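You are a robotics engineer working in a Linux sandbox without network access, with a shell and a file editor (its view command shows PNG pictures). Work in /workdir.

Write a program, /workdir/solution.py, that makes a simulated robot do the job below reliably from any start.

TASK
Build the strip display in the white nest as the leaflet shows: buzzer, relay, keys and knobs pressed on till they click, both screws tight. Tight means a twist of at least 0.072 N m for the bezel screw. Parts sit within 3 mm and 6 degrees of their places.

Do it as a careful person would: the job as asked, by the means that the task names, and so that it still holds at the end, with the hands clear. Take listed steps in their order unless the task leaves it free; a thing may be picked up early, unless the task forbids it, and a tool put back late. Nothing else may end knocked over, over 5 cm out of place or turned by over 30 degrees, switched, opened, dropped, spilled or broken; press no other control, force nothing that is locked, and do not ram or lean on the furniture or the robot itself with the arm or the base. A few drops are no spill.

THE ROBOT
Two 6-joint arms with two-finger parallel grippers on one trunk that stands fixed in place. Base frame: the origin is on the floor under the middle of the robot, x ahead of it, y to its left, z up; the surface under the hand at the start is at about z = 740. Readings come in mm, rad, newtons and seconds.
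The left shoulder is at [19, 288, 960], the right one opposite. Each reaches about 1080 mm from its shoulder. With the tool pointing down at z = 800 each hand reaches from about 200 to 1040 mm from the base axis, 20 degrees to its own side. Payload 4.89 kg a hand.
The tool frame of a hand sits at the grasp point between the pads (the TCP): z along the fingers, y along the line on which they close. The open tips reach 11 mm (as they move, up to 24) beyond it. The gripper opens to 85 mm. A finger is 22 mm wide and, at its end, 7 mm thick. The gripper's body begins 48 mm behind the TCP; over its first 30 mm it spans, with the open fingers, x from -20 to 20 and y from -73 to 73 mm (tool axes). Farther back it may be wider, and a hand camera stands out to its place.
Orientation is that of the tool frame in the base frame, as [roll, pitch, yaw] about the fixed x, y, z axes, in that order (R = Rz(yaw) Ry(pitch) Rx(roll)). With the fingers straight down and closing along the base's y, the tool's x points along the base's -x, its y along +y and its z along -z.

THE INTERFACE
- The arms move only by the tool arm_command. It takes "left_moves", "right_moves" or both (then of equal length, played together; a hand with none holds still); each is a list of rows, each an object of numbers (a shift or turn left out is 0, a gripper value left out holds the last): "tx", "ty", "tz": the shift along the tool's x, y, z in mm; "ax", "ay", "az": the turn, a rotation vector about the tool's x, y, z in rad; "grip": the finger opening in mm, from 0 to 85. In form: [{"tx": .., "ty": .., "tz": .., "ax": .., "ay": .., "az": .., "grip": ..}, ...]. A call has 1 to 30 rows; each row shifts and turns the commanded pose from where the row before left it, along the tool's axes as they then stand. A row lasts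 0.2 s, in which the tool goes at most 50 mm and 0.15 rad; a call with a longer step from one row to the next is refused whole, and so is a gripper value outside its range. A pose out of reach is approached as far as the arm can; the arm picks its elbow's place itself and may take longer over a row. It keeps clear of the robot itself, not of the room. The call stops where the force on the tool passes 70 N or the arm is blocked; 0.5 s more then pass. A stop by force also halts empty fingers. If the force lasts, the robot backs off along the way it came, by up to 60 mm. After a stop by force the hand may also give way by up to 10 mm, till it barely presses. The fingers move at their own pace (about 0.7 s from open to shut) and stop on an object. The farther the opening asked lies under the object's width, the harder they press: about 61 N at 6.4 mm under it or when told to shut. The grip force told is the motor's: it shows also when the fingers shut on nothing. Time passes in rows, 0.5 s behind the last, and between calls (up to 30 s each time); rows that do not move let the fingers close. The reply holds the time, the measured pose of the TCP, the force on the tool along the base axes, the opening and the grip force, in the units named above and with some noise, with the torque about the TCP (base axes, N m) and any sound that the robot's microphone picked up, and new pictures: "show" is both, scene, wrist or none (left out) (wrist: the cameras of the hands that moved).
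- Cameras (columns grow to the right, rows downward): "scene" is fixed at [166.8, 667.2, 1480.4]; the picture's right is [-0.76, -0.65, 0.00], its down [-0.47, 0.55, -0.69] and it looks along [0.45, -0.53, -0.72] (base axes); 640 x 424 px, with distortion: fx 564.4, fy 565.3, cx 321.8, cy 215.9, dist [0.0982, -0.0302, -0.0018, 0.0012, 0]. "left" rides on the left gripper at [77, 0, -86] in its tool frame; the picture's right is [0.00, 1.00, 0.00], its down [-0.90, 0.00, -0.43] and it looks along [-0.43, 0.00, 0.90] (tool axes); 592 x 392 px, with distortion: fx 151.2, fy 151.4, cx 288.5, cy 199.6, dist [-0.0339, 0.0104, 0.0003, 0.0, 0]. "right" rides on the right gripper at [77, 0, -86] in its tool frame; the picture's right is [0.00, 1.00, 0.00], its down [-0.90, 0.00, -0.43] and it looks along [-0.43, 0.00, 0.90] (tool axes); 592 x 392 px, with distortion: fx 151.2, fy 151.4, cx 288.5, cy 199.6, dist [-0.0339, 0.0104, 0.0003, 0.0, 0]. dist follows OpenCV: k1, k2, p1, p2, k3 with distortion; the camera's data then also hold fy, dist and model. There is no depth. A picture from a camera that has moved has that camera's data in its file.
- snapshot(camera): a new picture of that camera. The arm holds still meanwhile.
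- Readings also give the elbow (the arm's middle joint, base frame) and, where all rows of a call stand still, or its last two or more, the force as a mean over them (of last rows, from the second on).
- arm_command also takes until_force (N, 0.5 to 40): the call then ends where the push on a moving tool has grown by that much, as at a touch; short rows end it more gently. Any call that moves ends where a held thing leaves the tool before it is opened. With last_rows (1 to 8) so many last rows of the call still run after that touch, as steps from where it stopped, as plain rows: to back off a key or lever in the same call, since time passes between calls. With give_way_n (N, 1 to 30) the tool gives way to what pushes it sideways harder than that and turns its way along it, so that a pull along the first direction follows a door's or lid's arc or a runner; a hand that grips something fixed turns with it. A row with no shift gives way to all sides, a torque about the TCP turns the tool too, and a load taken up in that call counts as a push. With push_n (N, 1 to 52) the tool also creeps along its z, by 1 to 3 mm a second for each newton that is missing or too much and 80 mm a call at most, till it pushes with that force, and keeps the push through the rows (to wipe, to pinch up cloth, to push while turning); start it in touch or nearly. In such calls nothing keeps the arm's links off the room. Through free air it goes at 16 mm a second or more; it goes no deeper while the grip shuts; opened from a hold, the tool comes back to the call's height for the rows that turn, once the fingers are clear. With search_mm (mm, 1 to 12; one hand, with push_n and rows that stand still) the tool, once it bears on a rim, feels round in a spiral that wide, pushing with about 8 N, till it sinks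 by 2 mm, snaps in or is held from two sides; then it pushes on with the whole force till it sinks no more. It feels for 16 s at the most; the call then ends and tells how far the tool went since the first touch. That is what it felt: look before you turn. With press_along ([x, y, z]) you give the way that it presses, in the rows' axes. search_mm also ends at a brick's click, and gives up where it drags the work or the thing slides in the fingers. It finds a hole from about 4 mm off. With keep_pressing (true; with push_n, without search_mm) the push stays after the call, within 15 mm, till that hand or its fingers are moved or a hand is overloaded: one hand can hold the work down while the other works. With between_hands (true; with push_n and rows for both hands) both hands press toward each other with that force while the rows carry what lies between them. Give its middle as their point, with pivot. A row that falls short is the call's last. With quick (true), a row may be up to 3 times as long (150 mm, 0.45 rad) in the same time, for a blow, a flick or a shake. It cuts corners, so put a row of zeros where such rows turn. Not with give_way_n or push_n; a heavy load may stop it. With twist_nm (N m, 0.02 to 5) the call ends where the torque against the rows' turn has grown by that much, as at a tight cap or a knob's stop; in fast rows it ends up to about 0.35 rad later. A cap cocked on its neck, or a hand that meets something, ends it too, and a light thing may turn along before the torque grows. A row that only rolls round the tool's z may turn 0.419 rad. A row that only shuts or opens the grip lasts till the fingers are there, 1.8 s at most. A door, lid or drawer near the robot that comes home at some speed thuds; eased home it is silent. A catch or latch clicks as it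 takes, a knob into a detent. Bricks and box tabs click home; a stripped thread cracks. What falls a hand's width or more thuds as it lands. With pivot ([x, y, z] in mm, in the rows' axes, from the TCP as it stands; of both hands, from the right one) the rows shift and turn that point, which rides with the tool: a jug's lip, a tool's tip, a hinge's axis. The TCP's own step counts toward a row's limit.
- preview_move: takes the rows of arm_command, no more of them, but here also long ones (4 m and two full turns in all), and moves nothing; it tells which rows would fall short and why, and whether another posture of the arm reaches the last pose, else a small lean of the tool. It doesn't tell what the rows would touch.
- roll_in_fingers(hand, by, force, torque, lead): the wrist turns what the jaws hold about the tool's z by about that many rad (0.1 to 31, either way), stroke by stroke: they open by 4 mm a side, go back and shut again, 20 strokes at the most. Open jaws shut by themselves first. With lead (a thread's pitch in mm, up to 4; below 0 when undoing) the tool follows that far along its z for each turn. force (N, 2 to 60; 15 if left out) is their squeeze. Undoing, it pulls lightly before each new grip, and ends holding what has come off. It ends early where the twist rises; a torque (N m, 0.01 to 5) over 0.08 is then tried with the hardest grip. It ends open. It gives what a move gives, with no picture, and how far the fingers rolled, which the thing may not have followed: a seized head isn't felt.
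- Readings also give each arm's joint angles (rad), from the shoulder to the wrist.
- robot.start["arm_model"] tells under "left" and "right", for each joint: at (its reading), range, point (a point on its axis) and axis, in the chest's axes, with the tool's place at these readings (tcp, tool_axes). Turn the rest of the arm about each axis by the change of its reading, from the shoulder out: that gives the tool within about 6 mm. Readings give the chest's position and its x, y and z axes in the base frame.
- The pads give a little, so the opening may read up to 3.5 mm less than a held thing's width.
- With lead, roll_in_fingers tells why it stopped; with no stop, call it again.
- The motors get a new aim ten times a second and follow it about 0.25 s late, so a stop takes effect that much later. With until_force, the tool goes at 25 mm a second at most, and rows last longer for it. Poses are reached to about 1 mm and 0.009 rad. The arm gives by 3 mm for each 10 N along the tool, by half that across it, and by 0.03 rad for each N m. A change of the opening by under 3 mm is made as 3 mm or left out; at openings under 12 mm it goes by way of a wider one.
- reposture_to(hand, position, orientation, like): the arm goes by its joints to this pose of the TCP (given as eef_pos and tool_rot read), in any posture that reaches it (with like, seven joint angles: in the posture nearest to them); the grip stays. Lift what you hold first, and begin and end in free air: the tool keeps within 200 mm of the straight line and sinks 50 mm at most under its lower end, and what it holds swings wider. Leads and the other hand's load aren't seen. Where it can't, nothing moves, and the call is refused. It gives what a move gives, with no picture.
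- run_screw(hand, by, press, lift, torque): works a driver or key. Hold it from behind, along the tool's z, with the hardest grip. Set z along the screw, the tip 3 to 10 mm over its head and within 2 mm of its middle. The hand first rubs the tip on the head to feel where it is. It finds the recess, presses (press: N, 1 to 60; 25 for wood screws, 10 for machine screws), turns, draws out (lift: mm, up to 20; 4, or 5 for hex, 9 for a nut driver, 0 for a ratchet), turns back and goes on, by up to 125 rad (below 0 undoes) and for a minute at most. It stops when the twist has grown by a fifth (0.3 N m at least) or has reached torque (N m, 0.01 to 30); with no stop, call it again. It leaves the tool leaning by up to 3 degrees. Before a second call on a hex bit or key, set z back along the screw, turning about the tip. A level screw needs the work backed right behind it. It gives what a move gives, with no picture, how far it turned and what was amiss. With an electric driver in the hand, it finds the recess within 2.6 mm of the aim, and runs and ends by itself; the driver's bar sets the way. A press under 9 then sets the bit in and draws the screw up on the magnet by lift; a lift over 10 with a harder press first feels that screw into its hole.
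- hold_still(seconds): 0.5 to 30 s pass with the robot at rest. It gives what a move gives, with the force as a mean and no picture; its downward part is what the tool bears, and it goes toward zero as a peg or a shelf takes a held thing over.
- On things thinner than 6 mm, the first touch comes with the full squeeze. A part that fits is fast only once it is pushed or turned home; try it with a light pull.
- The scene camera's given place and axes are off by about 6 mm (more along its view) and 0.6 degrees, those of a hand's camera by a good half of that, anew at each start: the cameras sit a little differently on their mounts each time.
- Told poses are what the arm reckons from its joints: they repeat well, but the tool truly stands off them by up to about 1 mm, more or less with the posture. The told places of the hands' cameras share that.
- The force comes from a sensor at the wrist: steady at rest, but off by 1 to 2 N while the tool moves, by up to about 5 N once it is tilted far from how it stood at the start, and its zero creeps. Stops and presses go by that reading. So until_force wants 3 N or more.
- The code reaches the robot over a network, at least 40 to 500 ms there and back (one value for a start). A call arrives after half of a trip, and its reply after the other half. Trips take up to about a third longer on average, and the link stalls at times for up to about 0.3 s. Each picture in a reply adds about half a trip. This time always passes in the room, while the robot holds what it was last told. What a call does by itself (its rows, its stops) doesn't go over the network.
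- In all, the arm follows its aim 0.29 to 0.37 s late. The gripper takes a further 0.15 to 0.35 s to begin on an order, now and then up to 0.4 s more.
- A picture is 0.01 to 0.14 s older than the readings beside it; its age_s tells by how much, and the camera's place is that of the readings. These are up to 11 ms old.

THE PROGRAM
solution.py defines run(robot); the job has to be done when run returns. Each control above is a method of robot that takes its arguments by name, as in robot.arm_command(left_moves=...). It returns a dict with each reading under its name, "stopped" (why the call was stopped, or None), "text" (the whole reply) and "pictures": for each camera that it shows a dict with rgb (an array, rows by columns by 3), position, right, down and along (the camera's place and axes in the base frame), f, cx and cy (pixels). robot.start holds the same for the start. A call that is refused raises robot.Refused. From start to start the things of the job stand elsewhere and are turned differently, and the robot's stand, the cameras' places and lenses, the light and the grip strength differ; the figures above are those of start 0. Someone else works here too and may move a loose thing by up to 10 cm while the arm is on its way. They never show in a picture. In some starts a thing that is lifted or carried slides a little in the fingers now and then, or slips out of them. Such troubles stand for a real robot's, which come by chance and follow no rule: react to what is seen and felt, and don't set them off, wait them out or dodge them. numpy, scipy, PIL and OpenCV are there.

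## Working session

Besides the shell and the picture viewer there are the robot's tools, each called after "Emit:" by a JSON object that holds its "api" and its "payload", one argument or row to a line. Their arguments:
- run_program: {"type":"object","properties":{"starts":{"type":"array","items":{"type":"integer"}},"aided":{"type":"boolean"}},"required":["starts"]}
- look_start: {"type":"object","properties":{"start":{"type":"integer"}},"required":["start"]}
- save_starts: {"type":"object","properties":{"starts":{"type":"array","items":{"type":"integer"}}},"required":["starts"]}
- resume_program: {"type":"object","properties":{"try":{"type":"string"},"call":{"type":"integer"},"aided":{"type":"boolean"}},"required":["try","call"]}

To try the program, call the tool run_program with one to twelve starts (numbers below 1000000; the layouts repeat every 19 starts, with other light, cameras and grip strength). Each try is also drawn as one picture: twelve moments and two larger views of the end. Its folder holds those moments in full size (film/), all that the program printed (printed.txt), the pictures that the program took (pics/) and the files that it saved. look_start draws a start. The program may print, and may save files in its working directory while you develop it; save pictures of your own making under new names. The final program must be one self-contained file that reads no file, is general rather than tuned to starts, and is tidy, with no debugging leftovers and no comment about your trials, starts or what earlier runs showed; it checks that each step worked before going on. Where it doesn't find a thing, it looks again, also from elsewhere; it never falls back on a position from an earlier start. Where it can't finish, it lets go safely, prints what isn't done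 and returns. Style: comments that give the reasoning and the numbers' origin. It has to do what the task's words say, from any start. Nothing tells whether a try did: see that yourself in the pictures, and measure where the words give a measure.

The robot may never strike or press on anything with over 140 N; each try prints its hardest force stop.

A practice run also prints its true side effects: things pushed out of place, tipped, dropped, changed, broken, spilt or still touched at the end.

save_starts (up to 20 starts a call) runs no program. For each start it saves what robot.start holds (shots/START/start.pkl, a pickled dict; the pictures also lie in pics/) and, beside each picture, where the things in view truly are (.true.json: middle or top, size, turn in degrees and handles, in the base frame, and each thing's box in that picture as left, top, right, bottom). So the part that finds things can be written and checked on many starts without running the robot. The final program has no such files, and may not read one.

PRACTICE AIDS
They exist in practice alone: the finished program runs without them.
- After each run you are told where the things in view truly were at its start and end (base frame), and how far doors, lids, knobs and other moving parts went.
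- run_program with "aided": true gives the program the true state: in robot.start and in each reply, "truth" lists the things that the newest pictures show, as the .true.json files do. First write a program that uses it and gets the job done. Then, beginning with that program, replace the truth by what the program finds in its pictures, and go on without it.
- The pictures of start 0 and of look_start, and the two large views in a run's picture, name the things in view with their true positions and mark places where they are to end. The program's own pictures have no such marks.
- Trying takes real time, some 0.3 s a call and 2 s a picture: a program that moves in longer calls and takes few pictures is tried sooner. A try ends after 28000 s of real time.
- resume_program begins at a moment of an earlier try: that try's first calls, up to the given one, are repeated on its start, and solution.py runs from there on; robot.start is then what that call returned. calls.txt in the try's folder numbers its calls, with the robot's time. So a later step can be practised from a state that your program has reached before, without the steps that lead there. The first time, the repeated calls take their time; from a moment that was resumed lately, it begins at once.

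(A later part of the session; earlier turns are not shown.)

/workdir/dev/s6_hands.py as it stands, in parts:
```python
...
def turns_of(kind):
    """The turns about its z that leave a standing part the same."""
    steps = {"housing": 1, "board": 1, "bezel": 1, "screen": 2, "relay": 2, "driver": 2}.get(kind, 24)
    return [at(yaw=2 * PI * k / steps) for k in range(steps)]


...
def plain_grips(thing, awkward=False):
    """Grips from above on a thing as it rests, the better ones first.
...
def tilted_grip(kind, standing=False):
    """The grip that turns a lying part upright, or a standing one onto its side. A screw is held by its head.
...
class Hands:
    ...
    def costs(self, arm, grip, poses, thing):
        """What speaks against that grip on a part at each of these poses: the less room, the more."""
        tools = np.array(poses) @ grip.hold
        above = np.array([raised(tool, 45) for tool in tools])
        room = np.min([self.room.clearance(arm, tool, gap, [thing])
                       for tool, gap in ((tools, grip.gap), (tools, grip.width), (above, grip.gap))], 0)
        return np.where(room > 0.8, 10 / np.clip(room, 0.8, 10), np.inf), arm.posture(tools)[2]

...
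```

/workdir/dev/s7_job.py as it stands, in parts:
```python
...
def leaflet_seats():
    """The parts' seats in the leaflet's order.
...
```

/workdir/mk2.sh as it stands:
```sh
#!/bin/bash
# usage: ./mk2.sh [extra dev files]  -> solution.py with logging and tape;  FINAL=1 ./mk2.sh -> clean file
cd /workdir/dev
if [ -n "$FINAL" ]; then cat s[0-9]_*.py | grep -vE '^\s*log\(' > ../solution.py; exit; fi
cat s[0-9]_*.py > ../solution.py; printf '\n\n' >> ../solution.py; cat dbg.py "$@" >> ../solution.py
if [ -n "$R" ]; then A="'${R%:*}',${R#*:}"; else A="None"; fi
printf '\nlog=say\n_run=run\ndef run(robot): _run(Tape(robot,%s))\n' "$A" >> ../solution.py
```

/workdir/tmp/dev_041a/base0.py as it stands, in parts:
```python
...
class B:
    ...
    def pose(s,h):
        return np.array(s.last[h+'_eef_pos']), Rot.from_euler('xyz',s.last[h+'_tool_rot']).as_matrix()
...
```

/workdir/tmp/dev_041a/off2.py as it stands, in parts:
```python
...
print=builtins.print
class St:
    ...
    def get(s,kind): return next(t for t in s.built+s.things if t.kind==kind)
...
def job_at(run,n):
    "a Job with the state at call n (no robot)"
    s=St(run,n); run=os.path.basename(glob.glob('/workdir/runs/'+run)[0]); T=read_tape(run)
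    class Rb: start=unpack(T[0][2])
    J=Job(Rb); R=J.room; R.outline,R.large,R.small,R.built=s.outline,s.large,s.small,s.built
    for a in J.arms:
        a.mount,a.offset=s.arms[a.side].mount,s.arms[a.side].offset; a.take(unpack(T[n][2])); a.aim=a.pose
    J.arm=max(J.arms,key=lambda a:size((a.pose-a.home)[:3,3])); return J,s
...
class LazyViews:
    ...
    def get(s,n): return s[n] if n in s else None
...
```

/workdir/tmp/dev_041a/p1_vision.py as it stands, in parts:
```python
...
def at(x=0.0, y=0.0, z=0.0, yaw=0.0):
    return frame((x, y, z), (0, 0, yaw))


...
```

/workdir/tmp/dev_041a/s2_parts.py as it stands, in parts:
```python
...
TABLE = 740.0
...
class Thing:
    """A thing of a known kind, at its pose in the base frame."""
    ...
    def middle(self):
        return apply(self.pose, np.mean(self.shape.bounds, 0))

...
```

```bash
cd /workdir && ls runs | tail -20 | tr '\n' ' '; cat > tmp/gr.py <<'EOF'
import sys; sys.path.insert(0,'/workdir/dev')
exec(open('/workdir/dev/off2.py').read())
VERB=False
for run in sys.argv[1:]:
    J,s=job_at(run,90)
    nest=J.room.built[0]; J.room.built=[nest]; J.room.small=[]; J.room.large=[t for t in J.room.large if t.kind in ('block','driver','leaflet','holder')]
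    for a in J.arms: a.aim=a.home
    out=[]
    for seat in leaflet_seats():
        base=J.room.get(seat.base); goals=[base.pose@seat.pose@t for t in turns_of(seat.kind)]
        th=Thing(seat.kind,at(600,0,TABLE)); t0=time.time()
        grips=[tilted_grip('screw')] if seat.kind=='screw' else plain_grips(th)
        res=[]
        for arm in J.arms:
            best=min(((g.cost+J.costs(arm,g,goals,th)[0].min(),g.cost,int(np.isfinite(J.costs(arm,g,goals,th)[0]).sum())) for g in grips))
            res.append('%.1f/%.1f/%d'%best)
        out.append(f'{seat.kind}:'+'|'.join(res))
        J.room.built.append(Thing(seat.kind,goals[0]@at(z=-5*(seat.kind=='screw'))))
    print(run,nest.middle.round(),'  '.join(out))
EOF
python3 tmp/gr.py 038_start77 038_start80 038_start86
```

```text
038_start77 038_start78 038_start80 038_start81 038_start82 038_start83 038_start85 038_start86 039_start0 039_start1 039_start2 039_start3 039_start4 039_start5 039_start6 039_start7 040_start10 040_start11 040_start12 040_start9 038_start77 [535. 100. 748.] housing:2.0/0.0/1|2.0/0.0/1  board:3.2/0.0/1|3.2/0.0/1  buzzer:4.5/0.0/6|4.5/0.0/6  relay:4.5/0.0/2|4.5/0.0/2  red key:1.5/0.0/12|1.5/0.0/11  blue key:5.3/0.7/2|5.3/0.7/3  white key:2.7/0.7/3|2.7/0.7/3  spacer:7.6/0.7/1|7.6/0.7/2  spacer:7.6/0.7/2|7.6/0.7/2  spacer:7.1/0.0/6|7.1/0.0/6  spacer:9.1/2.0/6|9.1/2.0/6  screen:1.0/0.0/2|1.0/0.0/2  bezel:1.6/0.0/1|1.6/0.0/1  screw:3.7/0.0/12|3.7/0.0/8  screw:5.0/0.0/7|5.0/0.0/8  knob:2.8/0.0/10|2.8/0.0/10  knob:2.8/0.0/10|2.8/0.0/10
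038_start80 [636. -51. 749.] housing:2.0/0.0/1|2.0/0.0/1  board:3.2/0.0/1|3.2/0.0/1  buzzer:4.5/0.0/6|4.5/0.0/6  relay:4.5/0.0/2|4.5/0.0/2  red key:1.5/0.0/12|1.5/0.0/12  blue key:5.3/0.7/2|5.3/0.7/3  white key:2.7/0.7/3|2.7/0.7/3  spacer:7.6/0.7/1|7.6/0.7/2  spacer:7.6/0.7/2|7.6/0.7/1  spacer:7.1/0.0/6|7.1/0.0/6  spacer:9.1/2.0/6|9.1/2.0/6  screen:1.0/0.0/2|1.0/0.0/2  bezel:1.6/0.0/1|1.6/0.0/1  screw:3.7/0.0/12|3.7/0.0/9  screw:8.6/0.0/6|3.7/0.0/12  knob:2.8/0.0/10|2.8/0.0/10  knob:2.8/0.0/10|2.8/0.0/10
038_start86 [585.  -0. 749.] housing:2.0/0.0/1|2.0/0.0/1  board:3.2/0.0/1|3.2/0.0/1  buzzer:4.5/0.0/6|4.5/0.0/6  relay:4.5/0.0/2|4.5/0.0/2  red key:1.5/0.0/12|1.5/0.0/12  blue key:5.3/0.7/2|5.3/0.7/3  white key:2.7/0.7/3|2.7/0.7/3  spacer:7.6/0.7/1|7.6/0.7/2  spacer:7.6/0.7/2|7.6/0.7/2  spacer:7.1/0.0/6|7.1/0.0/6  spacer:9.1/2.0/6|9.1/2.0/6  screen:1.0/0.0/2|1.0/0.0/2  bezel:1.6/0.0/1|1.6/0.0/1  screw:3.7/0.0/12|3.7/0.0/10  screw:3.7/0.0/7|3.7/0.0/7  knob:2.8/0.0/10|2.8/0.0/10  knob:2.8/0.0/10|2.8/0.0/10
```

```bash
cd /workdir && ./mk2.sh && python3 -c "import ast;ast.parse(open('solution.py').read())" && tail -3 solution.py
```

```text
log=say
_run=run
def run(robot): _run(Tape(robot,None))
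```

Emit:
{"api": "run_program", "payload": {
  "starts": [87,88,89,90,91,92,93,94]
}}

```text
start 87: the program ran to its end; ended at 2398 s after 715 calls; force stops 0; side effects: none; picture: runs/041_start87/film.png
truly, at the start (base frame, mm): rear housing middle [717.0, 374.0, 755.0], turned 86.0 degrees; circuit board middle [612.0, 366.0, 757.0], turned -74.0 degrees; orange spacer middle [456.0, -248.0, 745.0], turned -4.0 degrees; orange spacer middle [476.0, 50.0, 745.0], turned 16.0 degrees; orange spacer middle [736.0, 209.0, 745.0], turned -172.0 degrees; orange spacer middle [502.0, -60.0, 745.0], turned -79.0 degrees; screen module middle [531.0, -359.0, 744.0], turned 63.0 degrees; front bezel middle [475.0, 387.0, 752.0], turned 93.0 degrees; round buzzer middle [754.0, 84.0, 745.0], turned -83.0 degrees; yellow relay middle [760.0, 19.0, 745.0], turned 45.0 degrees; red key cap middle [526.0, -14.0, 745.0], turned -173.0 degrees; blue key cap middle [499.0, 194.0, 745.0], turned -149.0 degrees; white key cap middle [535.0, 132.0, 745.0], turned -49.0 degrees; bezel screw middle [522.0, 23.0, 743.0], turned -104.0 degrees; bezel screw middle [476.0, -136.0, 743.0], turned 178.0 degrees; silver knob middle [467.0, 109.0, 747.0], turned -8.0 degrees
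truly, at the end (base frame, mm): rear housing middle [622.0, 53.0, 774.0], turned -102.0 degrees; circuit board middle [621.0, 48.0, 785.0], turned -101.0 degrees; screen module middle [625.0, 66.0, 785.0], turned 78.0 degrees; front bezel middle [621.0, 48.0, 780.0], turned -102.0 degrees; red key cap middle [623.0, -4.0, 784.0], turned 78.0 degrees; blue key cap middle [600.0, 1.0, 784.0], turned 70.0 degrees; white key cap middle [608.0, -18.0, 784.0], turned 141.0 degrees; bezel screw middle [500.0, 24.0, 743.0], turned 179.0 degrees; silver knob middle [467.0, 109.0, 747.0], turned -8.0 degrees; silver knob middle [491.0, 154.0, 747.0], turned 90.0 degrees
#62 Again, since the buzzer isn't where it was.
#307 Again, since the screw has left the fingers.
#338 Again, since the fingers didn't shut on the screw.
#339 Again, since the screw couldn't be gripped where it was.
#371 Again, since the screw isn't where it was.
#372 Again, since the screw couldn't be gripped where it was.
#404 Again, since the screw isn't where it was.
#405 Again, since the screw couldn't be gripped where it was.
#435 Again, since the screw couldn't be gripped where it was.
#441 Again, since the screw couldn't be gripped where it was.
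#445 Again, since the screw couldn't be gripped where it was.
#610 Again, since no screw is found on the table.
#620 Again, since the fingers didn't shut on the screw.
#630 Again, since the fingers didn't shut on the screw.
#640 Again, since the fingers didn't shut on the screw.
#650 Again, since the fingers didn't shut on the screw.
#660 Again, since the fingers didn't shut on the screw.
#671 Again, since the fingers didn't shut on the screw.
#682 Again, since the fingers didn't shut on the screw.
#692 Again, since the fingers didn't shut on the screw.
#702 Again, since the fingers didn't shut on the screw.
#714 Again, since the screw has left the fingers.
#714 Stopped, since it went wrong twenty times. Not done: the screw at 112, 0 mm from the strip's middle, and the 3 steps after it.

start 88: the program ran to its end; ended at 1126 s after 402 calls; force stops 0; side effects: none; picture: runs/041_start88/film.png
truly, at the start (base frame, mm): rear housing middle [652.0, 279.0, 755.0], turned -78.0 degrees; circuit board middle [550.0, 227.0, 757.0], turned -82.0 degrees; orange spacer middle [660.0, 77.0, 745.0], turned -3.0 degrees; orange spacer middle [471.0, -387.0, 745.0], turned -109.0 degrees; orange spacer middle [504.0, -177.0, 745.0], turned -163.0 degrees; orange spacer middle [505.0, -258.0, 745.0], turned 100.0 degrees; screen module middle [559.0, -270.0, 744.0], turned -81.0 degrees; front bezel middle [441.0, 319.0, 752.0], turned 91.0 degrees; round buzzer middle [686.0, 7.0, 745.0], turned -42.0 degrees; yellow relay middle [401.0, -156.0, 745.0], turned 52.0 degrees; red key cap middle [416.0, -212.0, 745.0], turned 27.0 degrees; blue key cap middle [477.0, -62.0, 745.0], turned 34.0 degrees; white key cap middle [653.0, -148.0, 745.0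], turned 63.0 degrees; bezel screw middle [455.0, 116.0, 743.0], turned -98.0 degrees; bezel screw middle [629.0, -314.0, 743.0], turned -16.0 degrees; silver knob middle [497.0, 14.0, 747.0], turned -73.0 degrees
truly, at the end (base frame, mm): rear housing middle [585.0, -44.0, 767.0], turned -90.0 degrees; screen module middle [585.0, -31.0, 778.0], turned -90.0 degrees; front bezel middle [585.0, -50.0, 773.0], turned -90.0 degrees; blue key cap middle [573.0, -101.0, 777.0], turned -151.0 degrees; bezel screw middle [585.0, -162.0, 779.0], turned 125.0 degrees; silver knob middle [585.0, 41.0, 793.0], turned -87.0 degrees; silver knob middle [585.0, -143.0, 793.0], turned 20.0 degrees
#350 A screw is tight: the clutch has clicked, and 0.074 N m stayed on the bit.
#365 A screw is tight: the clutch has clicked, and 0.087 N m stayed on the bit.
#401 The strip display is built.

start 89: the program ran to its end; ended at 1293 s after 473 calls; force stops 0; side effects: none; picture: runs/041_start89/film.png
truly, at the start (base frame, mm): rear housing middle [542.0, 277.0, 755.0], turned -67.0 degrees; circuit board middle [429.0, 357.0, 757.0], turned -88.0 degrees; orange spacer middle [586.0, 21.0, 745.0], turned 29.0 degrees; orange spacer middle [537.0, -106.0, 745.0], turned 68.0 degrees; orange spacer middle [244.0, 382.0, 745.0], turned 121.0 degrees; orange spacer middle [327.0, -58.0, 745.0], turned -69.0 degrees; screen module middle [311.0, -358.0, 744.0], turned -15.0 degrees; front bezel middle [304.0, 313.0, 752.0], turned -93.0 degrees; round buzzer middle [244.0, 228.0, 745.0], turned 18.0 degrees; yellow relay middle [247.0, 48.0, 745.0], turned 104.0 degrees; red key cap middle [375.0, -255.0, 745.0], turned -29.0 degrees; blue key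 cap middle [498.0, -15.0, 745.0], turned 140.0 degrees; white key cap middle [349.0, 120.0, 745.0], turned 148.0 degrees; bezel screw middle [280.0, -32.0, 743.0], turned -160.0 degrees; silver knob middle [549.0, -38.0, 747.0], turned 138.0 degrees; silver knob middle [505.0, 35.0, 747.0], turned -123.0 degrees
truly, at the end (base frame, mm): screen module middle [434.0, 20.0, 778.0], turned -90.0 degrees; front bezel middle [434.0, 1.0, 773.0], turned -90.0 degrees; red key cap middle [446.0, -49.0, 777.0], turned 75.0 degrees; blue key cap middle [422.0, -49.0, 777.0], turned -121.0 degrees; white key cap middle [434.0, -66.0, 777.0], turned -86.0 degrees; bezel screw middle [435.0, 112.0, 779.0], turned -4.0 degrees; silver knob middle [434.0, -91.0, 793.0], turned 137.0 degrees; silver knob middle [434.0, 93.0, 793.0], turned 178.0 degrees
truly, parts that move: way bar (green end pushed in: it drives in; red: o slides from -5 (shut) to 5 (open) mm: 5 at the start, 5 to 5 on the way, 5 at the end; electric cross screwdriver shaft turns from 0 (shut) to 360 (open) degrees: -4606.2 at the start, -4606.2 to -4606.2 on the way, -4606.2 at the end
#296 Again, since the arm fell short of its aim.
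#417 A screw is tight: the clutch has clicked, and 0.095 N m stayed on the bit.
#432 A screw is tight: the clutch has clicked, and 0.094 N m stayed on the bit.
#472 The strip display is built.

start 90: the program ran to its end; ended at 1876 s after 652 calls; force stops 0; side effects: none; picture: runs/041_start90/film.png
truly, at the start (base frame, mm): rear housing middle [702.0, 255.0, 755.0], turned -101.0 degrees; circuit board middle [560.0, 259.0, 757.0], turned -92.0 degrees; orange spacer middle [442.0, -63.0, 745.0], turned -85.0 degrees; orange spacer middle [426.0, -216.0, 745.0], turned -62.0 degrees; orange spacer middle [718.0, 10.0, 745.0], turned -90.0 degrees; orange spacer middle [484.0, 92.0, 745.0], turned -131.0 degrees; screen module middle [583.0, -365.0, 744.0], turned -122.0 degrees; front bezel middle [440.0, 356.0, 752.0], turned 109.0 degrees; round buzzer middle [497.0, 17.0, 745.0], turned 77.0 degrees; yellow relay middle [434.0, 68.0, 745.0], turned -136.0 degrees; red key cap middle [527.0, -232.0, 745.0], turned -100.0 degrees; blue key cap middle [649.0, -109.0, 745.0], turned 39.0 degrees; white key cap middle [426.0, 117.0, 745.0], turned -64.0 degrees; bezel screw middle [506.0, -69.0, 743.0], turned -113.0 degrees; bezel screw middle [454.0, -422.0, 743.0], turned -145.0 degrees; silver knob middle [449.0, -112.0, 747.0], turned 157.0 degrees
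truly, at the end (base frame, mm): rear housing middle [585.0, -44.0, 767.0], turned -90.0 degrees; screen module middle [585.0, -32.0, 778.0], turned -91.0 degrees; front bezel middle [584.0, -51.0, 773.0], turned -90.0 degrees; red key cap middle [597.0, -101.0, 777.0], turned 136.0 degrees; blue key cap middle [573.0, -101.0, 777.0], turned -103.0 degrees; white key cap middle [585.0, -118.0, 777.0], turned 119.0 degrees; bezel screw middle [585.0, 62.0, 779.0], turned 112.0 degrees; silver knob middle [585.0, 41.0, 793.0], turned 156.0 degrees; silver knob middle [585.0, -143.0, 793.0], turned -163.0 degrees
#54 Again, since the board has left the fingers.
#107 Again, since the buzzer doesn't sit as it should.
#117 Again, since the fingers didn't shut on the buzzer.
#127 Again, since the fingers didn't shut on the buzzer.
#137 Again, since the fingers didn't shut on the buzzer.
#147 Again, since the buzzer couldn't be gripped where it was.
#157 Again, since the fingers didn't shut on the buzzer.
#167 Again, since the fingers didn't shut on the buzzer.
#178 Again, since the fingers didn't shut on the buzzer.
#189 Again, since the buzzer couldn't be gripped where it was.
#199 Again, since the buzzer couldn't be gripped where it was.
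#492 A screw is tight: the clutch has clicked, and 0.094 N m stayed on the bit.
#507 A screw is tight: the clutch has clicked, and 0.114 N m stayed on the bit.
#536 Again, since the knob has left the fingers.
#543 Again, since the knob isn't where it was.
#545 Again, since no clear way is found.
#609 Again, since the fingers didn't shut on the knob.
#651 The strip display is built.

start 91: the program ran to its end; ended at 1077 s after 425 calls; force stops 0; side effects: none; picture: runs/041_start91/film.png
truly, at the start (base frame, mm): rear housing middle [598.0, 306.0, 755.0], turned -103.0 degrees; circuit board middle [505.0, 300.0, 757.0], turned -90.0 degrees; orange spacer middle [450.0, 43.0, 745.0], turned -86.0 degrees; orange spacer middle [453.0, -32.0, 745.0], turned 17.0 degrees; orange spacer middle [418.0, -134.0, 745.0], turned -123.0 degrees; orange spacer middle [428.0, -68.0, 745.0], turned 84.0 degrees; screen module middle [513.0, -274.0, 744.0], turned -87.0 degrees; front bezel middle [432.0, 235.0, 752.0], turned -89.0 degrees; round buzzer middle [629.0, -26.0, 745.0], turned -10.0 degrees; yellow relay middle [410.0, 10.0, 745.0], turned -24.0 degrees; red key cap middle [636.0, -130.0, 745.0], turned -88.0 degrees; blue key cap middle [455.0, -183.0, 745.0], turned 61.0 degrees; white key cap middle [375.0, -127.0, 745.0], turned 102.0 degrees; bezel screw middle [487.0, -403.0, 743.0], turned 160.0 degrees; bezel screw middle [363.0, -29.0, 743.0], turned 57.0 degrees; silver knob middle [346.0, -321.0, 747.0], turned 80.0 degrees
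truly, at the end (base frame, mm): rear housing middle [535.0, 7.0, 767.0], turned -90.0 degrees; screen module middle [535.0, 19.0, 778.0], turned -90.0 degrees; front bezel middle [535.0, 0.0, 773.0], turned -90.0 degrees; red key cap middle [547.0, -50.0, 777.0], turned 108.0 degrees; blue key cap middle [523.0, -50.0, 777.0], turned -129.0 degrees; white key cap middle [535.0, -67.0, 777.0], turned -34.0 degrees; bezel screw middle [535.0, -111.0, 779.0], turned 88.0 degrees; silver knob middle [535.0, -92.0, 793.0], turned 130.0 degrees; silver knob middle [535.0, 92.0, 793.0], turned -63.0 degrees
#373 A screw is tight: the clutch has clicked, and 0.110 N m stayed on the bit.
#388 A screw is tight: the clutch has clicked, and 0.094 N m stayed on the bit.
#424 The strip display is built.

start 92: the program ran to its end; ended at 1134 s after 447 calls; force stops 0; side effects: none; picture: runs/041_start92/film.png
truly, at the start (base frame, mm): rear housing middle [677.0, 371.0, 755.0], turned -94.0 degrees; circuit board middle [557.0, 405.0, 757.0], turned -90.0 degrees; orange spacer middle [480.0, 25.0, 745.0], turned 177.0 degrees; orange spacer middle [444.0, -23.0, 745.0], turned 153.0 degrees; orange spacer middle [507.0, 348.0, 745.0], turned -143.0 degrees; orange spacer middle [698.0, 103.0, 745.0], turned -31.0 degrees; screen module middle [600.0, -241.0, 744.0], turned 78.0 degrees; front bezel middle [451.0, 366.0, 752.0], turned 88.0 degrees; round buzzer middle [479.0, -95.0, 745.0], turned -92.0 degrees; yellow relay middle [507.0, 108.0, 745.0], turned -116.0 degrees; red key cap middle [698.0, -41.0, 745.0], turned -54.0 degrees; blue key cap middle [523.0, 171.0, 745.0], turned -148.0 degrees; white key cap middle [583.0, 243.0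, 745.0], turned -11.0 degrees; bezel screw middle [441.0, -310.0, 743.0], turned 162.0 degrees; bezel screw middle [562.0, -60.0, 743.0], turned 113.0 degrees; silver knob middle [711.0, 53.0, 747.0], turned 169.0 degrees
truly, at the end (base frame, mm): rear housing middle [635.0, 56.0, 767.0], turned -90.0 degrees; circuit board middle [635.0, 51.0, 778.0], turned -91.0 degrees; screen module middle [635.0, 70.0, 778.0], turned 89.0 degrees; front bezel middle [635.0, 50.0, 773.0], turned -90.0 degrees; red key cap middle [646.0, 0.0, 777.0], turned 157.0 degrees; blue key cap middle [622.0, 1.0, 777.0], turned 75.0 degrees; white key cap middle [634.0, -16.0, 777.0], turned -148.0 degrees; bezel screw middle [635.0, -62.0, 779.0], turned 78.0 degrees; bezel screw middle [635.0, 162.0, 779.0], turned -6.0 degrees; silver knob middle [636.0, 143.0, 793.0], turned 111.0 degrees; silver knob middle [634.0, -41.0, 793.0], turned 117.0 degrees
#116 Again, since the red key has left the fingers.
#335 Again, since the screw has left the fingers.
#386 A screw is tight: the clutch has clicked, and 0.114 N m stayed on the bit.
#401 A screw is tight: the clutch has clicked, and 0.119 N m stayed on the bit.
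#446 The strip display is built.

start 93: the program ran to its end; ended at 1010 s after 407 calls; force stops 0; side effects: none; picture: runs/041_start93/film.png
truly, at the start (base frame, mm): rear housing middle [691.0, 327.0, 755.0], turned -79.0 degrees; circuit board middle [536.0, 314.0, 757.0], turned -93.0 degrees; orange spacer middle [449.0, 112.0, 745.0], turned -23.0 degrees; orange spacer middle [417.0, -169.0, 745.0], turned 57.0 degrees; orange spacer middle [643.0, 103.0, 745.0], turned -18.0 degrees; orange spacer middle [401.0, 59.0, 745.0], turned -97.0 degrees; screen module middle [494.0, -361.0, 744.0], turned -176.0 degrees; front bezel middle [425.0, 336.0, 752.0], turned -102.0 degrees; round buzzer middle [721.0, -39.0, 745.0], turned 73.0 degrees; yellow relay middle [505.0, 39.0, 745.0], turned 144.0 degrees; red key cap middle [688.0, 91.0, 745.0], turned 66.0 degrees; blue key cap middle [493.0, -14.0, 745.0], turned -47.0 degrees; white key cap middle [420.0, -72.0, 745.0], turned 171.0 degrees; bezel screw middle [404.0, -23.0, 743.0], turned -174.0 degrees; bezel screw middle [570.0, -212.0, 743.0], turned -62.0 degrees; silver knob middle [447.0, -127.0, 747.0], turned -84.0 degrees
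truly, at the end (base frame, mm): rear housing middle [585.0, 7.0, 767.0], turned -90.0 degrees; circuit board middle [585.0, 1.0, 778.0], turned -90.0 degrees; screen module middle [585.0, 20.0, 778.0], turned -90.0 degrees; front bezel middle [585.0, 1.0, 773.0], turned -90.0 degrees; red key cap middle [597.0, -49.0, 777.0], turned -120.0 degrees; blue key cap middle [573.0, -49.0, 777.0], turned -150.0 degrees; white key cap middle [585.0, -66.0, 777.0], turned 119.0 degrees; bezel screw middle [585.0, 113.0, 779.0], turned -14.0 degrees; bezel screw middle [585.0, -111.0, 779.0], turned 128.0 degrees; silver knob middle [585.0, -91.0, 793.0], turned -69.0 degrees; silver knob middle [586.0, 93.0, 793.0], turned 31.0 degrees
#355 A screw is tight: the clutch has clicked, and 0.156 N m stayed on the bit.
#370 A screw is tight: the clutch has clicked, and 0.081 N m stayed on the bit.
#406 The strip display is built.

start 94: the program ran to its end; ended at 1057 s after 445 calls; force stops 0; side effects: none; picture: runs/041_start94/film.png
truly, at the start (base frame, mm): rear housing middle [665.0, 414.0, 755.0], turned -102.0 degrees; circuit board middle [571.0, 304.0, 757.0], turned -88.0 degrees; orange spacer middle [446.0, 279.0, 745.0], turned 139.0 degrees; orange spacer middle [681.0, 218.0, 745.0], turned -76.0 degrees; orange spacer middle [629.0, 191.0, 745.0], turned -149.0 degrees; orange spacer middle [746.0, 214.0, 745.0], turned 68.0 degrees; screen module middle [639.0, -282.0, 744.0], turned -140.0 degrees; front bezel middle [414.0, 101.0, 752.0], turned 89.0 degrees; round buzzer middle [750.0, 90.0, 745.0], turned 97.0 degrees; yellow relay middle [672.0, 96.0, 745.0], turned 109.0 degrees; red key cap middle [490.0, 209.0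, 745.0], turned -119.0 degrees; blue key cap middle [520.0, -23.0, 745.0], turned -144.0 degrees; white key cap middle [592.0, -164.0, 745.0], turned -143.0 degrees; bezel screw middle [688.0, -80.0, 743.0], turned 113.0 degrees; bezel screw middle [483.0, -112.0, 743.0], turned -103.0 degrees; silver knob middle [484.0, -391.0, 747.0], turned -177.0 degrees
truly, at the end (base frame, mm): rear housing middle [585.0, 7.0, 767.0], turned -90.0 degrees; circuit board middle [585.0, 1.0, 778.0], turned -90.0 degrees; screen module middle [585.0, 20.0, 778.0], turned -91.0 degrees; front bezel middle [585.0, 0.0, 773.0], turned -90.0 degrees; red key cap middle [597.0, -50.0, 777.0], turned 38.0 degrees; blue key cap middle [573.0, -49.0, 777.0], turned 74.0 degrees; white key cap middle [585.0, -66.0, 777.0], turned 91.0 degrees; bezel screw middle [585.0, 113.0, 779.0], turned -11.0 degrees; bezel screw middle [585.0, -111.0, 779.0], turned 151.0 degrees; silver knob middle [585.0, -91.0, 793.0], turned -148.0 degrees; silver knob middle [586.0, 93.0, 793.0], turned 161.0 degrees
#205 Again, since the spacer has left the fingers.
#390 A screw is tight: the clutch has clicked, and 0.088 N m stayed on the bit.
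#405 A screw is tight: the clutch has clicked, and 0.126 N m stayed on the bit.
#444 The strip display is built.
```

```bash
cd /workdir && ./lg 041_start87 295 450 170 | grep -v "   see" | head -120
```

```text
#297 down screw [-0.22 -0.31 -0.3 ] [-0.4 -0.1 1. ]
#299 find screw (([447.61, -32.69, 741.88]), ([0.71, 0.69, 0.16])) 0.8
#299 plan screw ('left', 0.0, (5.3))
#300 take screw [0. 0.] 0.8
#303 table 0.11188101004745477 True [ 1.3 -1.3 -0.1]
#305 gap 8.8 9.0 [ 1.5 -0.5 -0.5]
#307 Again, since the screw has left the fingers.
#310 stray [622.06 108.16 788.21] 0.08640136928279948
#311 find screw (([492.18, 3.36, 741.88]), ([0.99, 0.02, 0.16])) 0.57
#313 find screw (([ 471.83, -144.36, 741.88]), ([0.49, 0.85, 0.16])) 0.81
#313 plan screw ('left', 0.0, (5.9))
#315 take screw [0. 0.] 0.79
#318 table 0.11188101004745477 True [-0.7 0. 3.8]
#320 gap 8.8 9.0 [ 0.8 0. -0.4]
#322 work [-0.23 1.65 0.93] -5.1 0.91 145
#324 at [0.09 0.24 0.19] [-1.3 0.6 0.6]
#329 work [0. 0.41 0.71] -4.2 0.97 459
#329 inspect screw [ 0.04 0.21 -0.81] [ -0.06 -11.74 -0. ] 0.8 84
#329 check 0.97
#329 STEP the screw at 112, 0 mm from the strip's middle 877.6
#330 find screw (([685.44, 153.28, 741.88]), ([-0.1 , -0.98, 0.16])) 0.55
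#331 find screw (([507.39, 19.78, 741.88]), ([ 0.04, -0.99, 0.16])) 0.47
#331 plan screw ('left', 0.0, (5.1))
#332 take screw [0. 0.] 0.53
#335 table -0.08811898995247702 True [ 0.7 -3. -0.6]
#337 gap 4.1 9.0 [ 1. -3.3 -0.4]
#338 Again, since the fingers didn't shut on the screw.
#339 find screw (([685.06, 172.82, 741.88]), ([-0.1 , -0.98, 0.16])) 0.54
#339 plan screw None
#339 plan screw None
#339 Again, since the screw couldn't be gripped where it was.
#368 find screw (([522. , 16.16, 741.88]), ([-0.85, -0.51, 0.16])) 0.47
#369 find screw (([685.44, 190.86, 741.88]), ([-0.1 , -0.98, 0.16])) 0.53
#370 find screw (([491.9 , 7.95, 741.88]), ([ 0.99, -0.02, 0.16])) 0.54
#370 plan screw ('left', 0.0, (2.6))
#371 take screw [32.39 -0.51] 0.65
#371 Again, since the screw isn't where it was.
#372 find screw (([685.25, 168.32, 741.88]), ([-0.09, 0.98, 0.16])) 0.69
#372 plan screw None
#372 plan screw None
#372 Again, since the screw couldn't be gripped where it was.
#401 find screw (([491.86, 7.59, 741.88]), ([0.99, 0.01, 0.16])) 0.54
#402 find screw (([685.18, 190.89, 741.88]), ([-0.08, -0.98, 0.16])) 0.55
#403 find screw (([515.86, -5.69, 741.88]), ([-0.5 , 0.85, 0.16])) 0.5
#403 plan screw ('left', 0.0, (3.4))
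#404 take screw [-15.13 28.19] 0.62
#404 Again, since the screw isn't where it was.
#405 find screw (([684.52, 184.04, 741.88]), ([-0.08, -0.98, 0.16])) 0.6
#405 plan screw None
#405 Again, since the screw couldn't be gripped where it was.
#434 find screw (([492.04, 9.18, 741.88]), ([ 0.98, -0.08, 0.16])) 0.5
#435 find screw (([685.29, 182.04, 741.88]), ([-0.1 , -0.98, 0.16])) 0.6
#435 Again, since the screw couldn't be gripped where it was.
#436 find screw (([521.61, 16.9 , 741.88]), ([-0.82, -0.55, 0.16])) 0.47
#440 drag screw [513.41 11.39 743.45] [-6. 10.39 0. ] [-6.47 10.83 9.72] -0.9999999999999996 [-0.7 1.2 3.8]
#441 Again, since the screw couldn't be gripped where it was.
#444 stray [618. 1.17 792. ] 0.08248251670674789
#445 find screw (([685.32, 172.57, 741.88]), ([-0.11, 0.98, 0.16])) 0.55
#445 Again, since the screw couldn't be gripped where it was.
```

View /workdir/runs/041_start87/film.png

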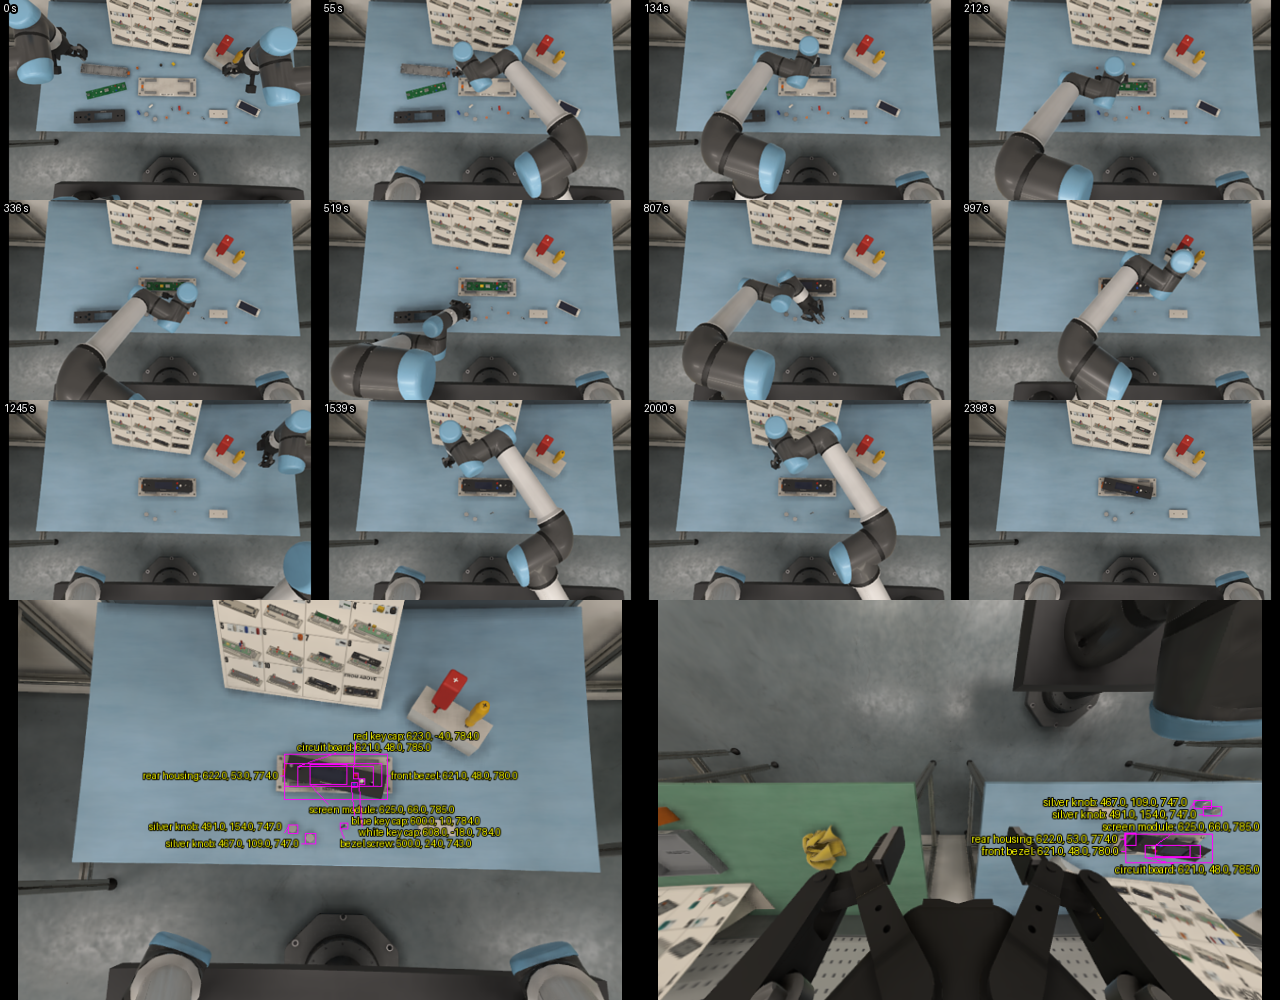

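```bash
cd /workdir && cat tmp/pics.py; ./lg 041_start87 255 312 200 | cut -c1-200 | head -60; ./lg 041_start87 606 715 170 | grep -v "   see" | tail -32
```

```text
"pics.py run:call:x0,y0,x1,y1:zoom ... -> tmp/o.png with model overlay (append :r for raw)"
exec(open('/workdir/dev/off2.py').read())
ims=[]
for a in sys.argv[1:]:
    f=a.split(':'); s=St(f[0],int(f[1])); roi=tuple(map(int,f[2].split(','))) if len(f)>2 and f[2] else None; z=float(f[3]) if len(f)>3 else 1
    im=draw(s.view,[] if f[-1]=='r' else s.things,z,roi,s.things); cv2.putText(im,f[0][4:]+':'+f[1],(4,16),0,.55,(0,255,255),2); ims.append(im)
rows=[[]]
for im in ims:
    if sum(i.shape[1] for i in rows[-1])+im.shape[1]>1800: rows.append([])
    rows[-1].append(im)
W=max(sum(i.shape[1] for i in r) for r in rows); out=[]
for r in rows:
    H=max(i.shape[0] for i in r); r=np.hstack([np.pad(i,((0,H-i.shape[0]),(0,0),(0,0))) for i in r]); out.append(np.pad(r,((0,0),(0,W-r.shape[1]),(0,0))))
cv2.imwrite('/workdir/tmp/o.png',np.vstack(out))
#256 at [ 0.33 0.01 -0.3 ] [-1.5 0.5 4.6]
#260 work [-0.19 0.66 0.28] -1.1 0.94 526
#260 inspect spacer [0.25 0.15 0.51] [-0.07 1.23 0.01] 1.0 87
#260 check 0.94
#260 STEP the screen at -19, 0 mm from the strip's middle 696.6
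#261 find screen [-0.75 0.57] 1.0
#261 plan screen ('left', 0.0, (2.1))
#262 take screen [-0.25 -0.57] 1.0
#265 gap 42.8 43 [-0.6 -0.3 0.5]
#267 work [-0.1 0.41 0.02] -0.1 0.95 281
#267 load screen 0 0 [ 0.31 -0.24 -0.44] [-0.55 -5.13 5.3 ] 0.98 289
#268 load screen 0 0 [ 0.1 0.01 -0.14] [-0.24 0.4 0.28] 0.93 289
#268 work [-0.34 0.21 0.51] -0.6 0.87 231
#270 at [0.54 0.46 0.38] [-0.2 -0.6 2.3]
#274 inspect screen [ 0.09 -0.18 0.1 ] [-1.88 -1.1 -0.71] 0.99 636
#274 check 0.97
#274 STEP the bezel at 0, 0 mm from the strip's middle 731.4
#275 find bezel [-0.99 -0.25] 0.95
#275 plan bezel ('left', 0.0, (3.1))
#276 take bezel [ 0.55 -0.41] 0.97
#279 gap 58.0 58 [-0.3 -0.6 0.3]
#281 work [-0.11 0.13 0.04] -3.8 0.99 493
#281 load bezel 0 0 [0.76 0.15 2.48] [ 7.91 25.07 7.13] 0.69 380
#281 load bezel 0 4 [-0.01 -0.28 3.99] [ 3.07 -0.46 -1.08] 0.91 383
#282 load bezel 0 0 [ 0.1 0.08 -0.04] [ 3.65 -1.7 -0.46] 0.93 378
#282 work [0. 0. 0.] 0.0 0.0 0
#285 at [ 0.47 -0.06 0.64] [-1.7 0.1 4.9]
#289 inspect bezel [ 0.05 -0.34 0.56] [-0.88 -2. -2.04] 0.95 873
#289 check 0.95
#289 STEP the screw at -112, 0 mm from the strip's middle 774.5
#290 find screw (([512.5 , 21.29, 741.88]), ([0.95, 0.26, 0.16])) 0.87
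#290 plan screw None
#290 plan screw ('left', 0.0, (2.2))
#291 take screw [0. 0.] 0.76
#294 gap 8.8 9.0 [-0.9 -0.3 0.1]
#297 down screw [-0.22 -0.31 -0.3 ] [-0.4 -0.1 1. ]
#299 find screw (([447.61, -32.69, 741.88]), ([0.71, 0.69, 0.16])) 0.8
#299 plan screw ('left', 0.0, (5.3))
#300 take screw [0. 0.] 0.8
#303 table 0.11188101004745477 True [ 1.3 -1.3 -0.1]
#305 gap 8.8 9.0 [ 1.5 -0.5 -0.5]
#307 Again, since the screw has left the fingers.
#310 stray [622.06 108.16 788.21] 0.08640136928279948
#311 find screw (([492.18, 3.36, 741.88]), ([0.99, 0.02, 0.16])) 0.57
#660 Again, since the fingers didn't shut on the screw.
#663 stray [649.06 108.15 788.2 ] 0.0779502841058916
#665 placed [647.79 105.34 788.7 ] [ 0.49 -0.86 0.16] 0.87
#665 plan screw ('left', 1.2, (5.8))
#667 take screw [0. 0.] 1
#670 gap 1.5 9.0 [ 0.7 -0.6 0.3]
#671 Again, since the fingers didn't shut on the screw.
#675 stray [623.02 32.16 794.2 ] 0.07037657586136625
#677 placed [623.43 46.79 788.7 ] [-0. -0.99 0.16] 0.89
#677 plan screw ('left', 0.5, (5.3))
#678 take screw [0. 0.] 1
#681 gap 2.4 9.0 [ 0.7 -1. 0.6]
#682 Again, since the fingers didn't shut on the screw.
#685 stray [622.06 109.16 788.2 ] 0.07371440328841004
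#687 placed [658.5 104.89 788.7 ] [0.99 0. 0.16] 0.87
#687 plan screw ('left', 1.9, (6.6))
#688 take screw [0. 0.] 1
#691 gap 2.0 9.0 [ 2.2 -2.1 -0.4]
#692 Again, since the fingers didn't shut on the screw.
#695 stray [647.06 108.15 788.2 ] 0.07570399391069524
#697 placed [642.87 105.45 788.7 ] [ 0.95 -0.26 0.16] 0.87
#697 plan screw ('left', 1.2, (6.8))
#698 take screw [0. 0.] 1
#701 gap 2.4 9.0 [ 0.7 -0.4 0.5]
#702 Again, since the fingers didn't shut on the screw.
#705 stray [634.98 -36.84 791.2 ] 0.07187127050947024
#707 placed [634.47 -35.29 788.7 ] [-0. -0.99 0.16] 0.85
#707 plan screw ('left', 0.0, (9.7))
#709 take screw [0. 0.] 1
#712 gap 6.0 9.0 [ 0.2 -1.1 0.7]
#714 Again, since the screw has left the fingers.
#714 Stopped, since it went wrong twenty times. Not done: the screw at 112, 0 mm from the strip's middle, and the 3 steps after it.
```

```bash
cd /workdir && rm -f tmp/o.png; python3 tmp/pics.py 041_start87:308::1.5 041_start87:311:200,100,400,250:4:r 041_start87:331:200,100,400,250:4 041_start87:370:200,100,400,250:4:r 041_start87:371:200,150,400,300:4:r; ./lg 041_start87 307 333 250 | grep "see"
```

```text
(no output)
```

View /workdir/tmp/o.png

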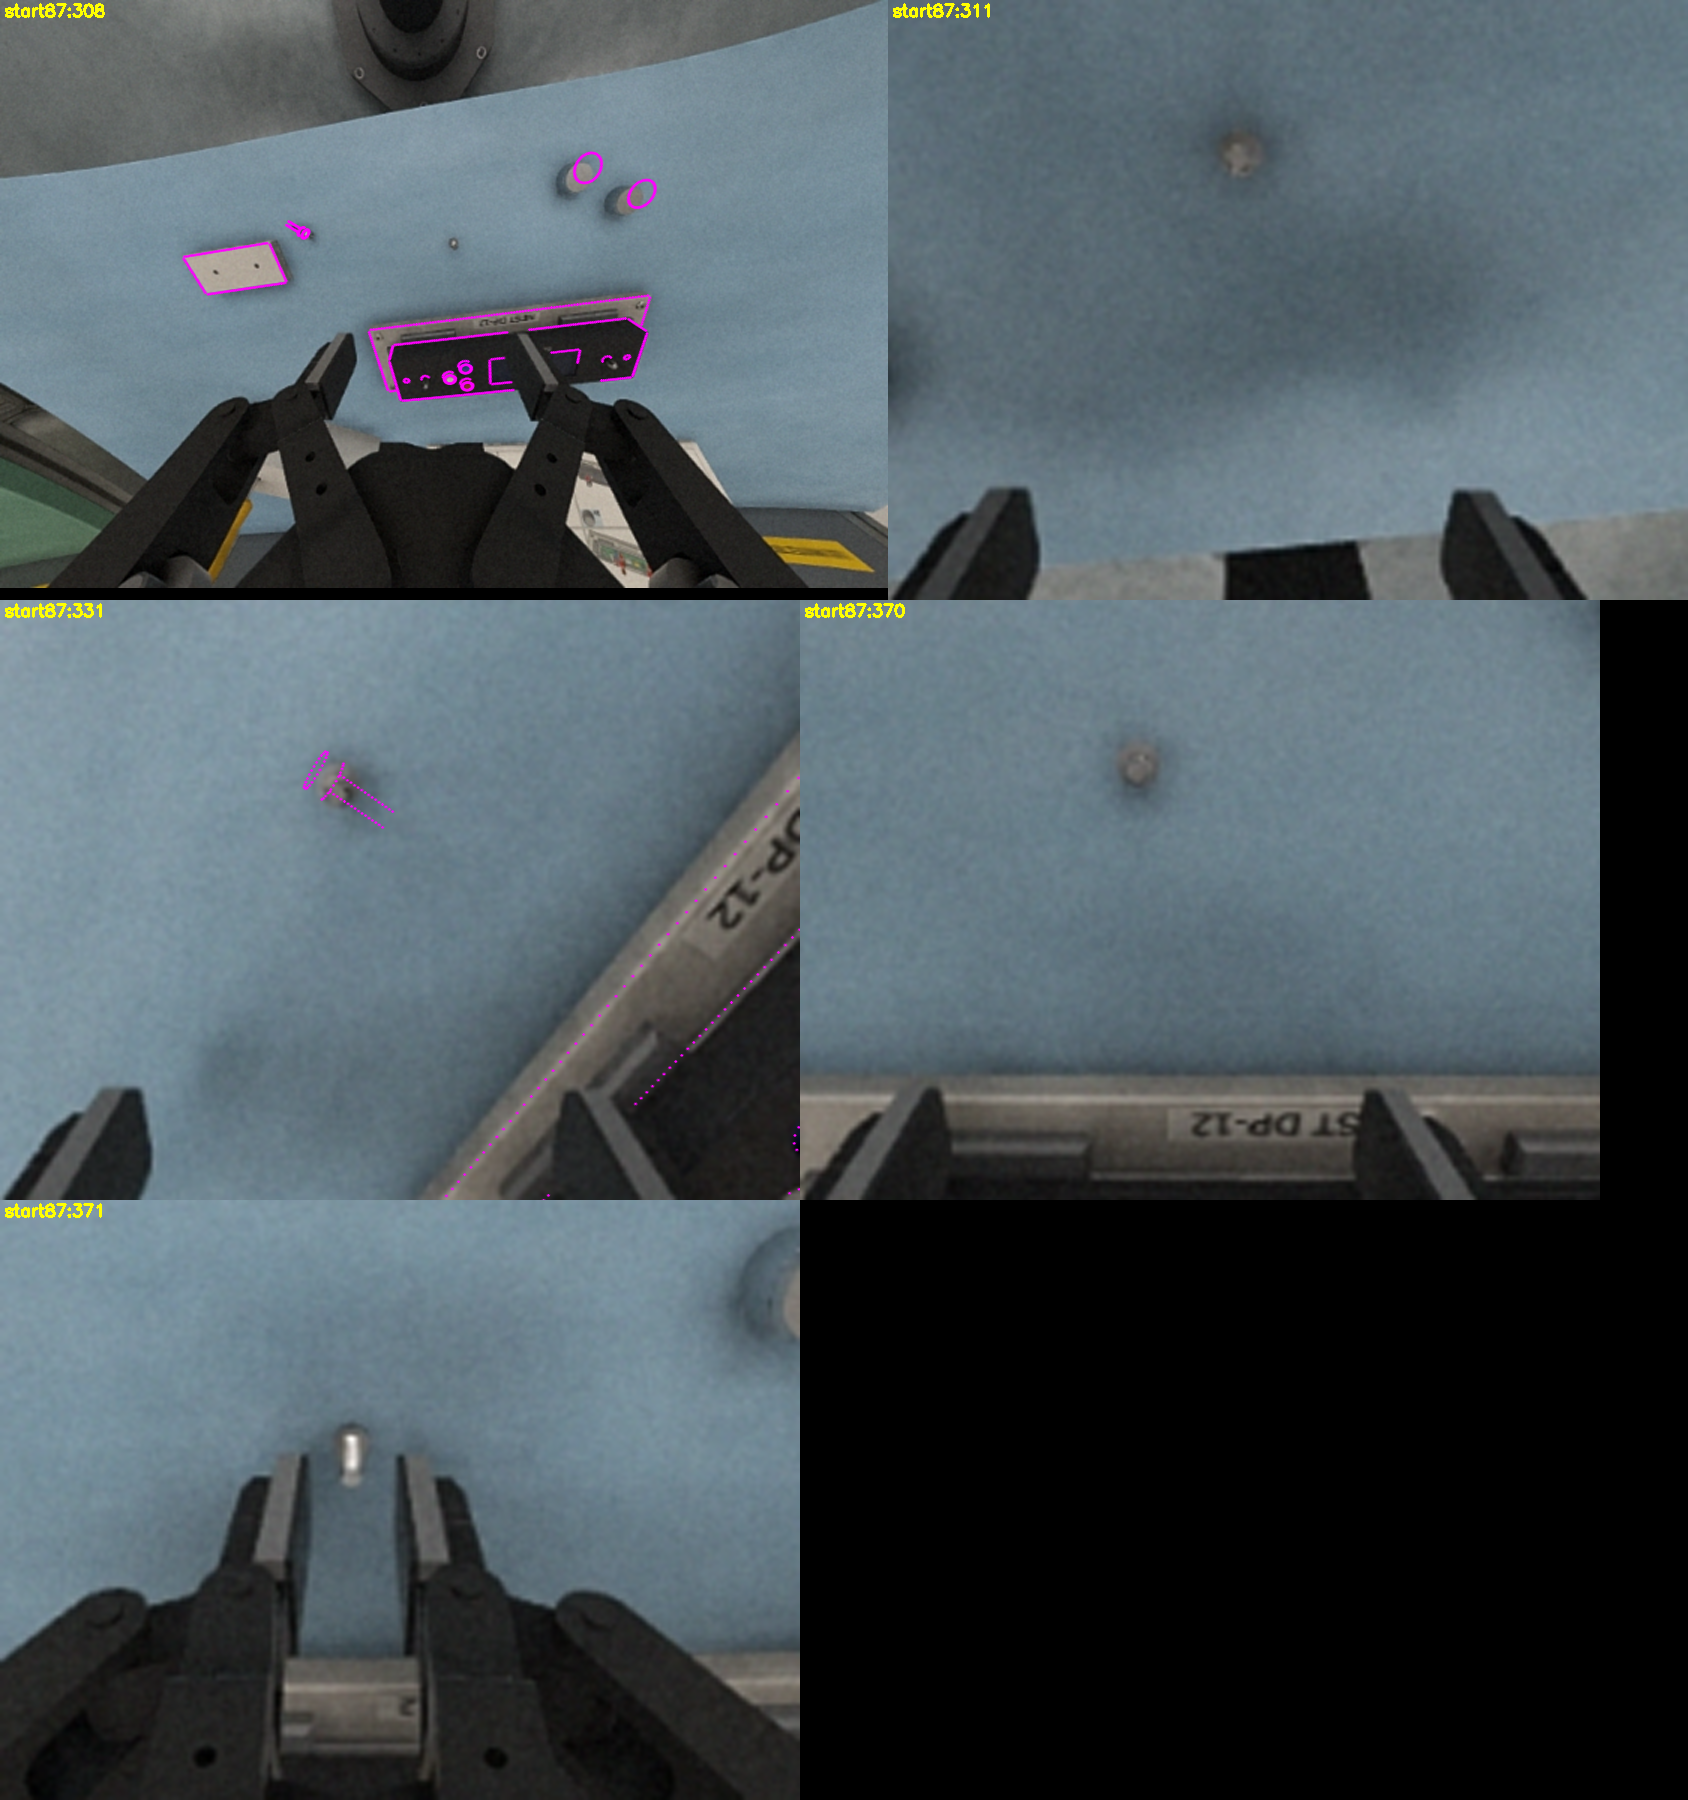

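```bash
cd /workdir && ./lg 041_start87 441 612 120 | head -40; grep -a -n "^#44[1-9] \|^#45[0-9] " runs/041_start87/log.txt | grep see | cut -c1-220 | head -20; rm -f tmp/o.png; python3 tmp/pics.py 041_start87:330:150,50,450,280:3 041_start87:441::1.5
```

```text
#441 Again, since the screw couldn't be gripped where it was.
#444 stray [618. 1.17 792. ] 0.08248251670674789
#445 find screw (([685.32, 172.57, 741.88]), ([-0.11, 0.98, 0.16])) 0.55
#445 Again, since the screw couldn't be gripped where it was.
#478 find screw (([ 774.26, -299.64, 741.88]), ([0.41, 0.9 , 0.16])) 0.12
#499 find screw (([ 773.54, -308.75, 741.88]), ([0.42, 0.89, 0.16])) 0.09
#540 find screw (([ 751.82, -329.49, 741.88]), ([0.53, 0.83, 0.16])) 0.06
#585 find screw (([ 781.08, -261.49, 741.88]), ([0.98, 0.14, 0.16])) 0.05
#586 find screw (([ 841.99, -192. , 741.88]), ([-0.62, -0.77, 0.16])) 0.2
#610 Again, since no screw is found on the table.
431:#442    see [('knob', 489.0, 160.0, 22, 23), ('knob', 465.0, 113.0, 21, 22), ('screw', 502.0, 20.0, 15, 6)]
433:#445    see []
436:#446    see [('screw', 503.0, 18.0, 8, 7), ('screw', 461.0, 103.0, 13, 3), ('screw', 498.0, 29.0, 6, 4)]
437:#447    see [('screw', 492.0, 153.0, 20, 8), ('knob', 465.0, 112.0, 20, 21), ('screw', 503.0, 19.0, 8, 7), ('screw', 497.0, 30.0, 7, 4)]
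438:#448    see []
439:#449    see []
440:#450    see []
441:#451    see [('knob', 489.0, 150.0, 21, 21), ('knob', 464.0, 103.0, 21, 22)]
442:#452    see []
443:#453    see []
444:#455    see []
445:#456    see []
446:#458    see []
447:#459    see []Traceback (most recent call last):
  File "/workdir/tmp/pics.py", line 6, in <module>
    im=draw(s.view,[] if f[-1]=='r' else s.things,z,roi,s.things); cv2.putText(im,f[0][4:]+':'+f[1],(4,16),0,.55,(0,255,255),2); ims.append(im)
  File "<string>", line 25, in draw
AttributeError: 'NoneType' object has no attribute 'rgb'
```

View /workdir/tmp/o.png

```text
The path /workdir/tmp/o.png does not exist. Please provide a valid path.
```

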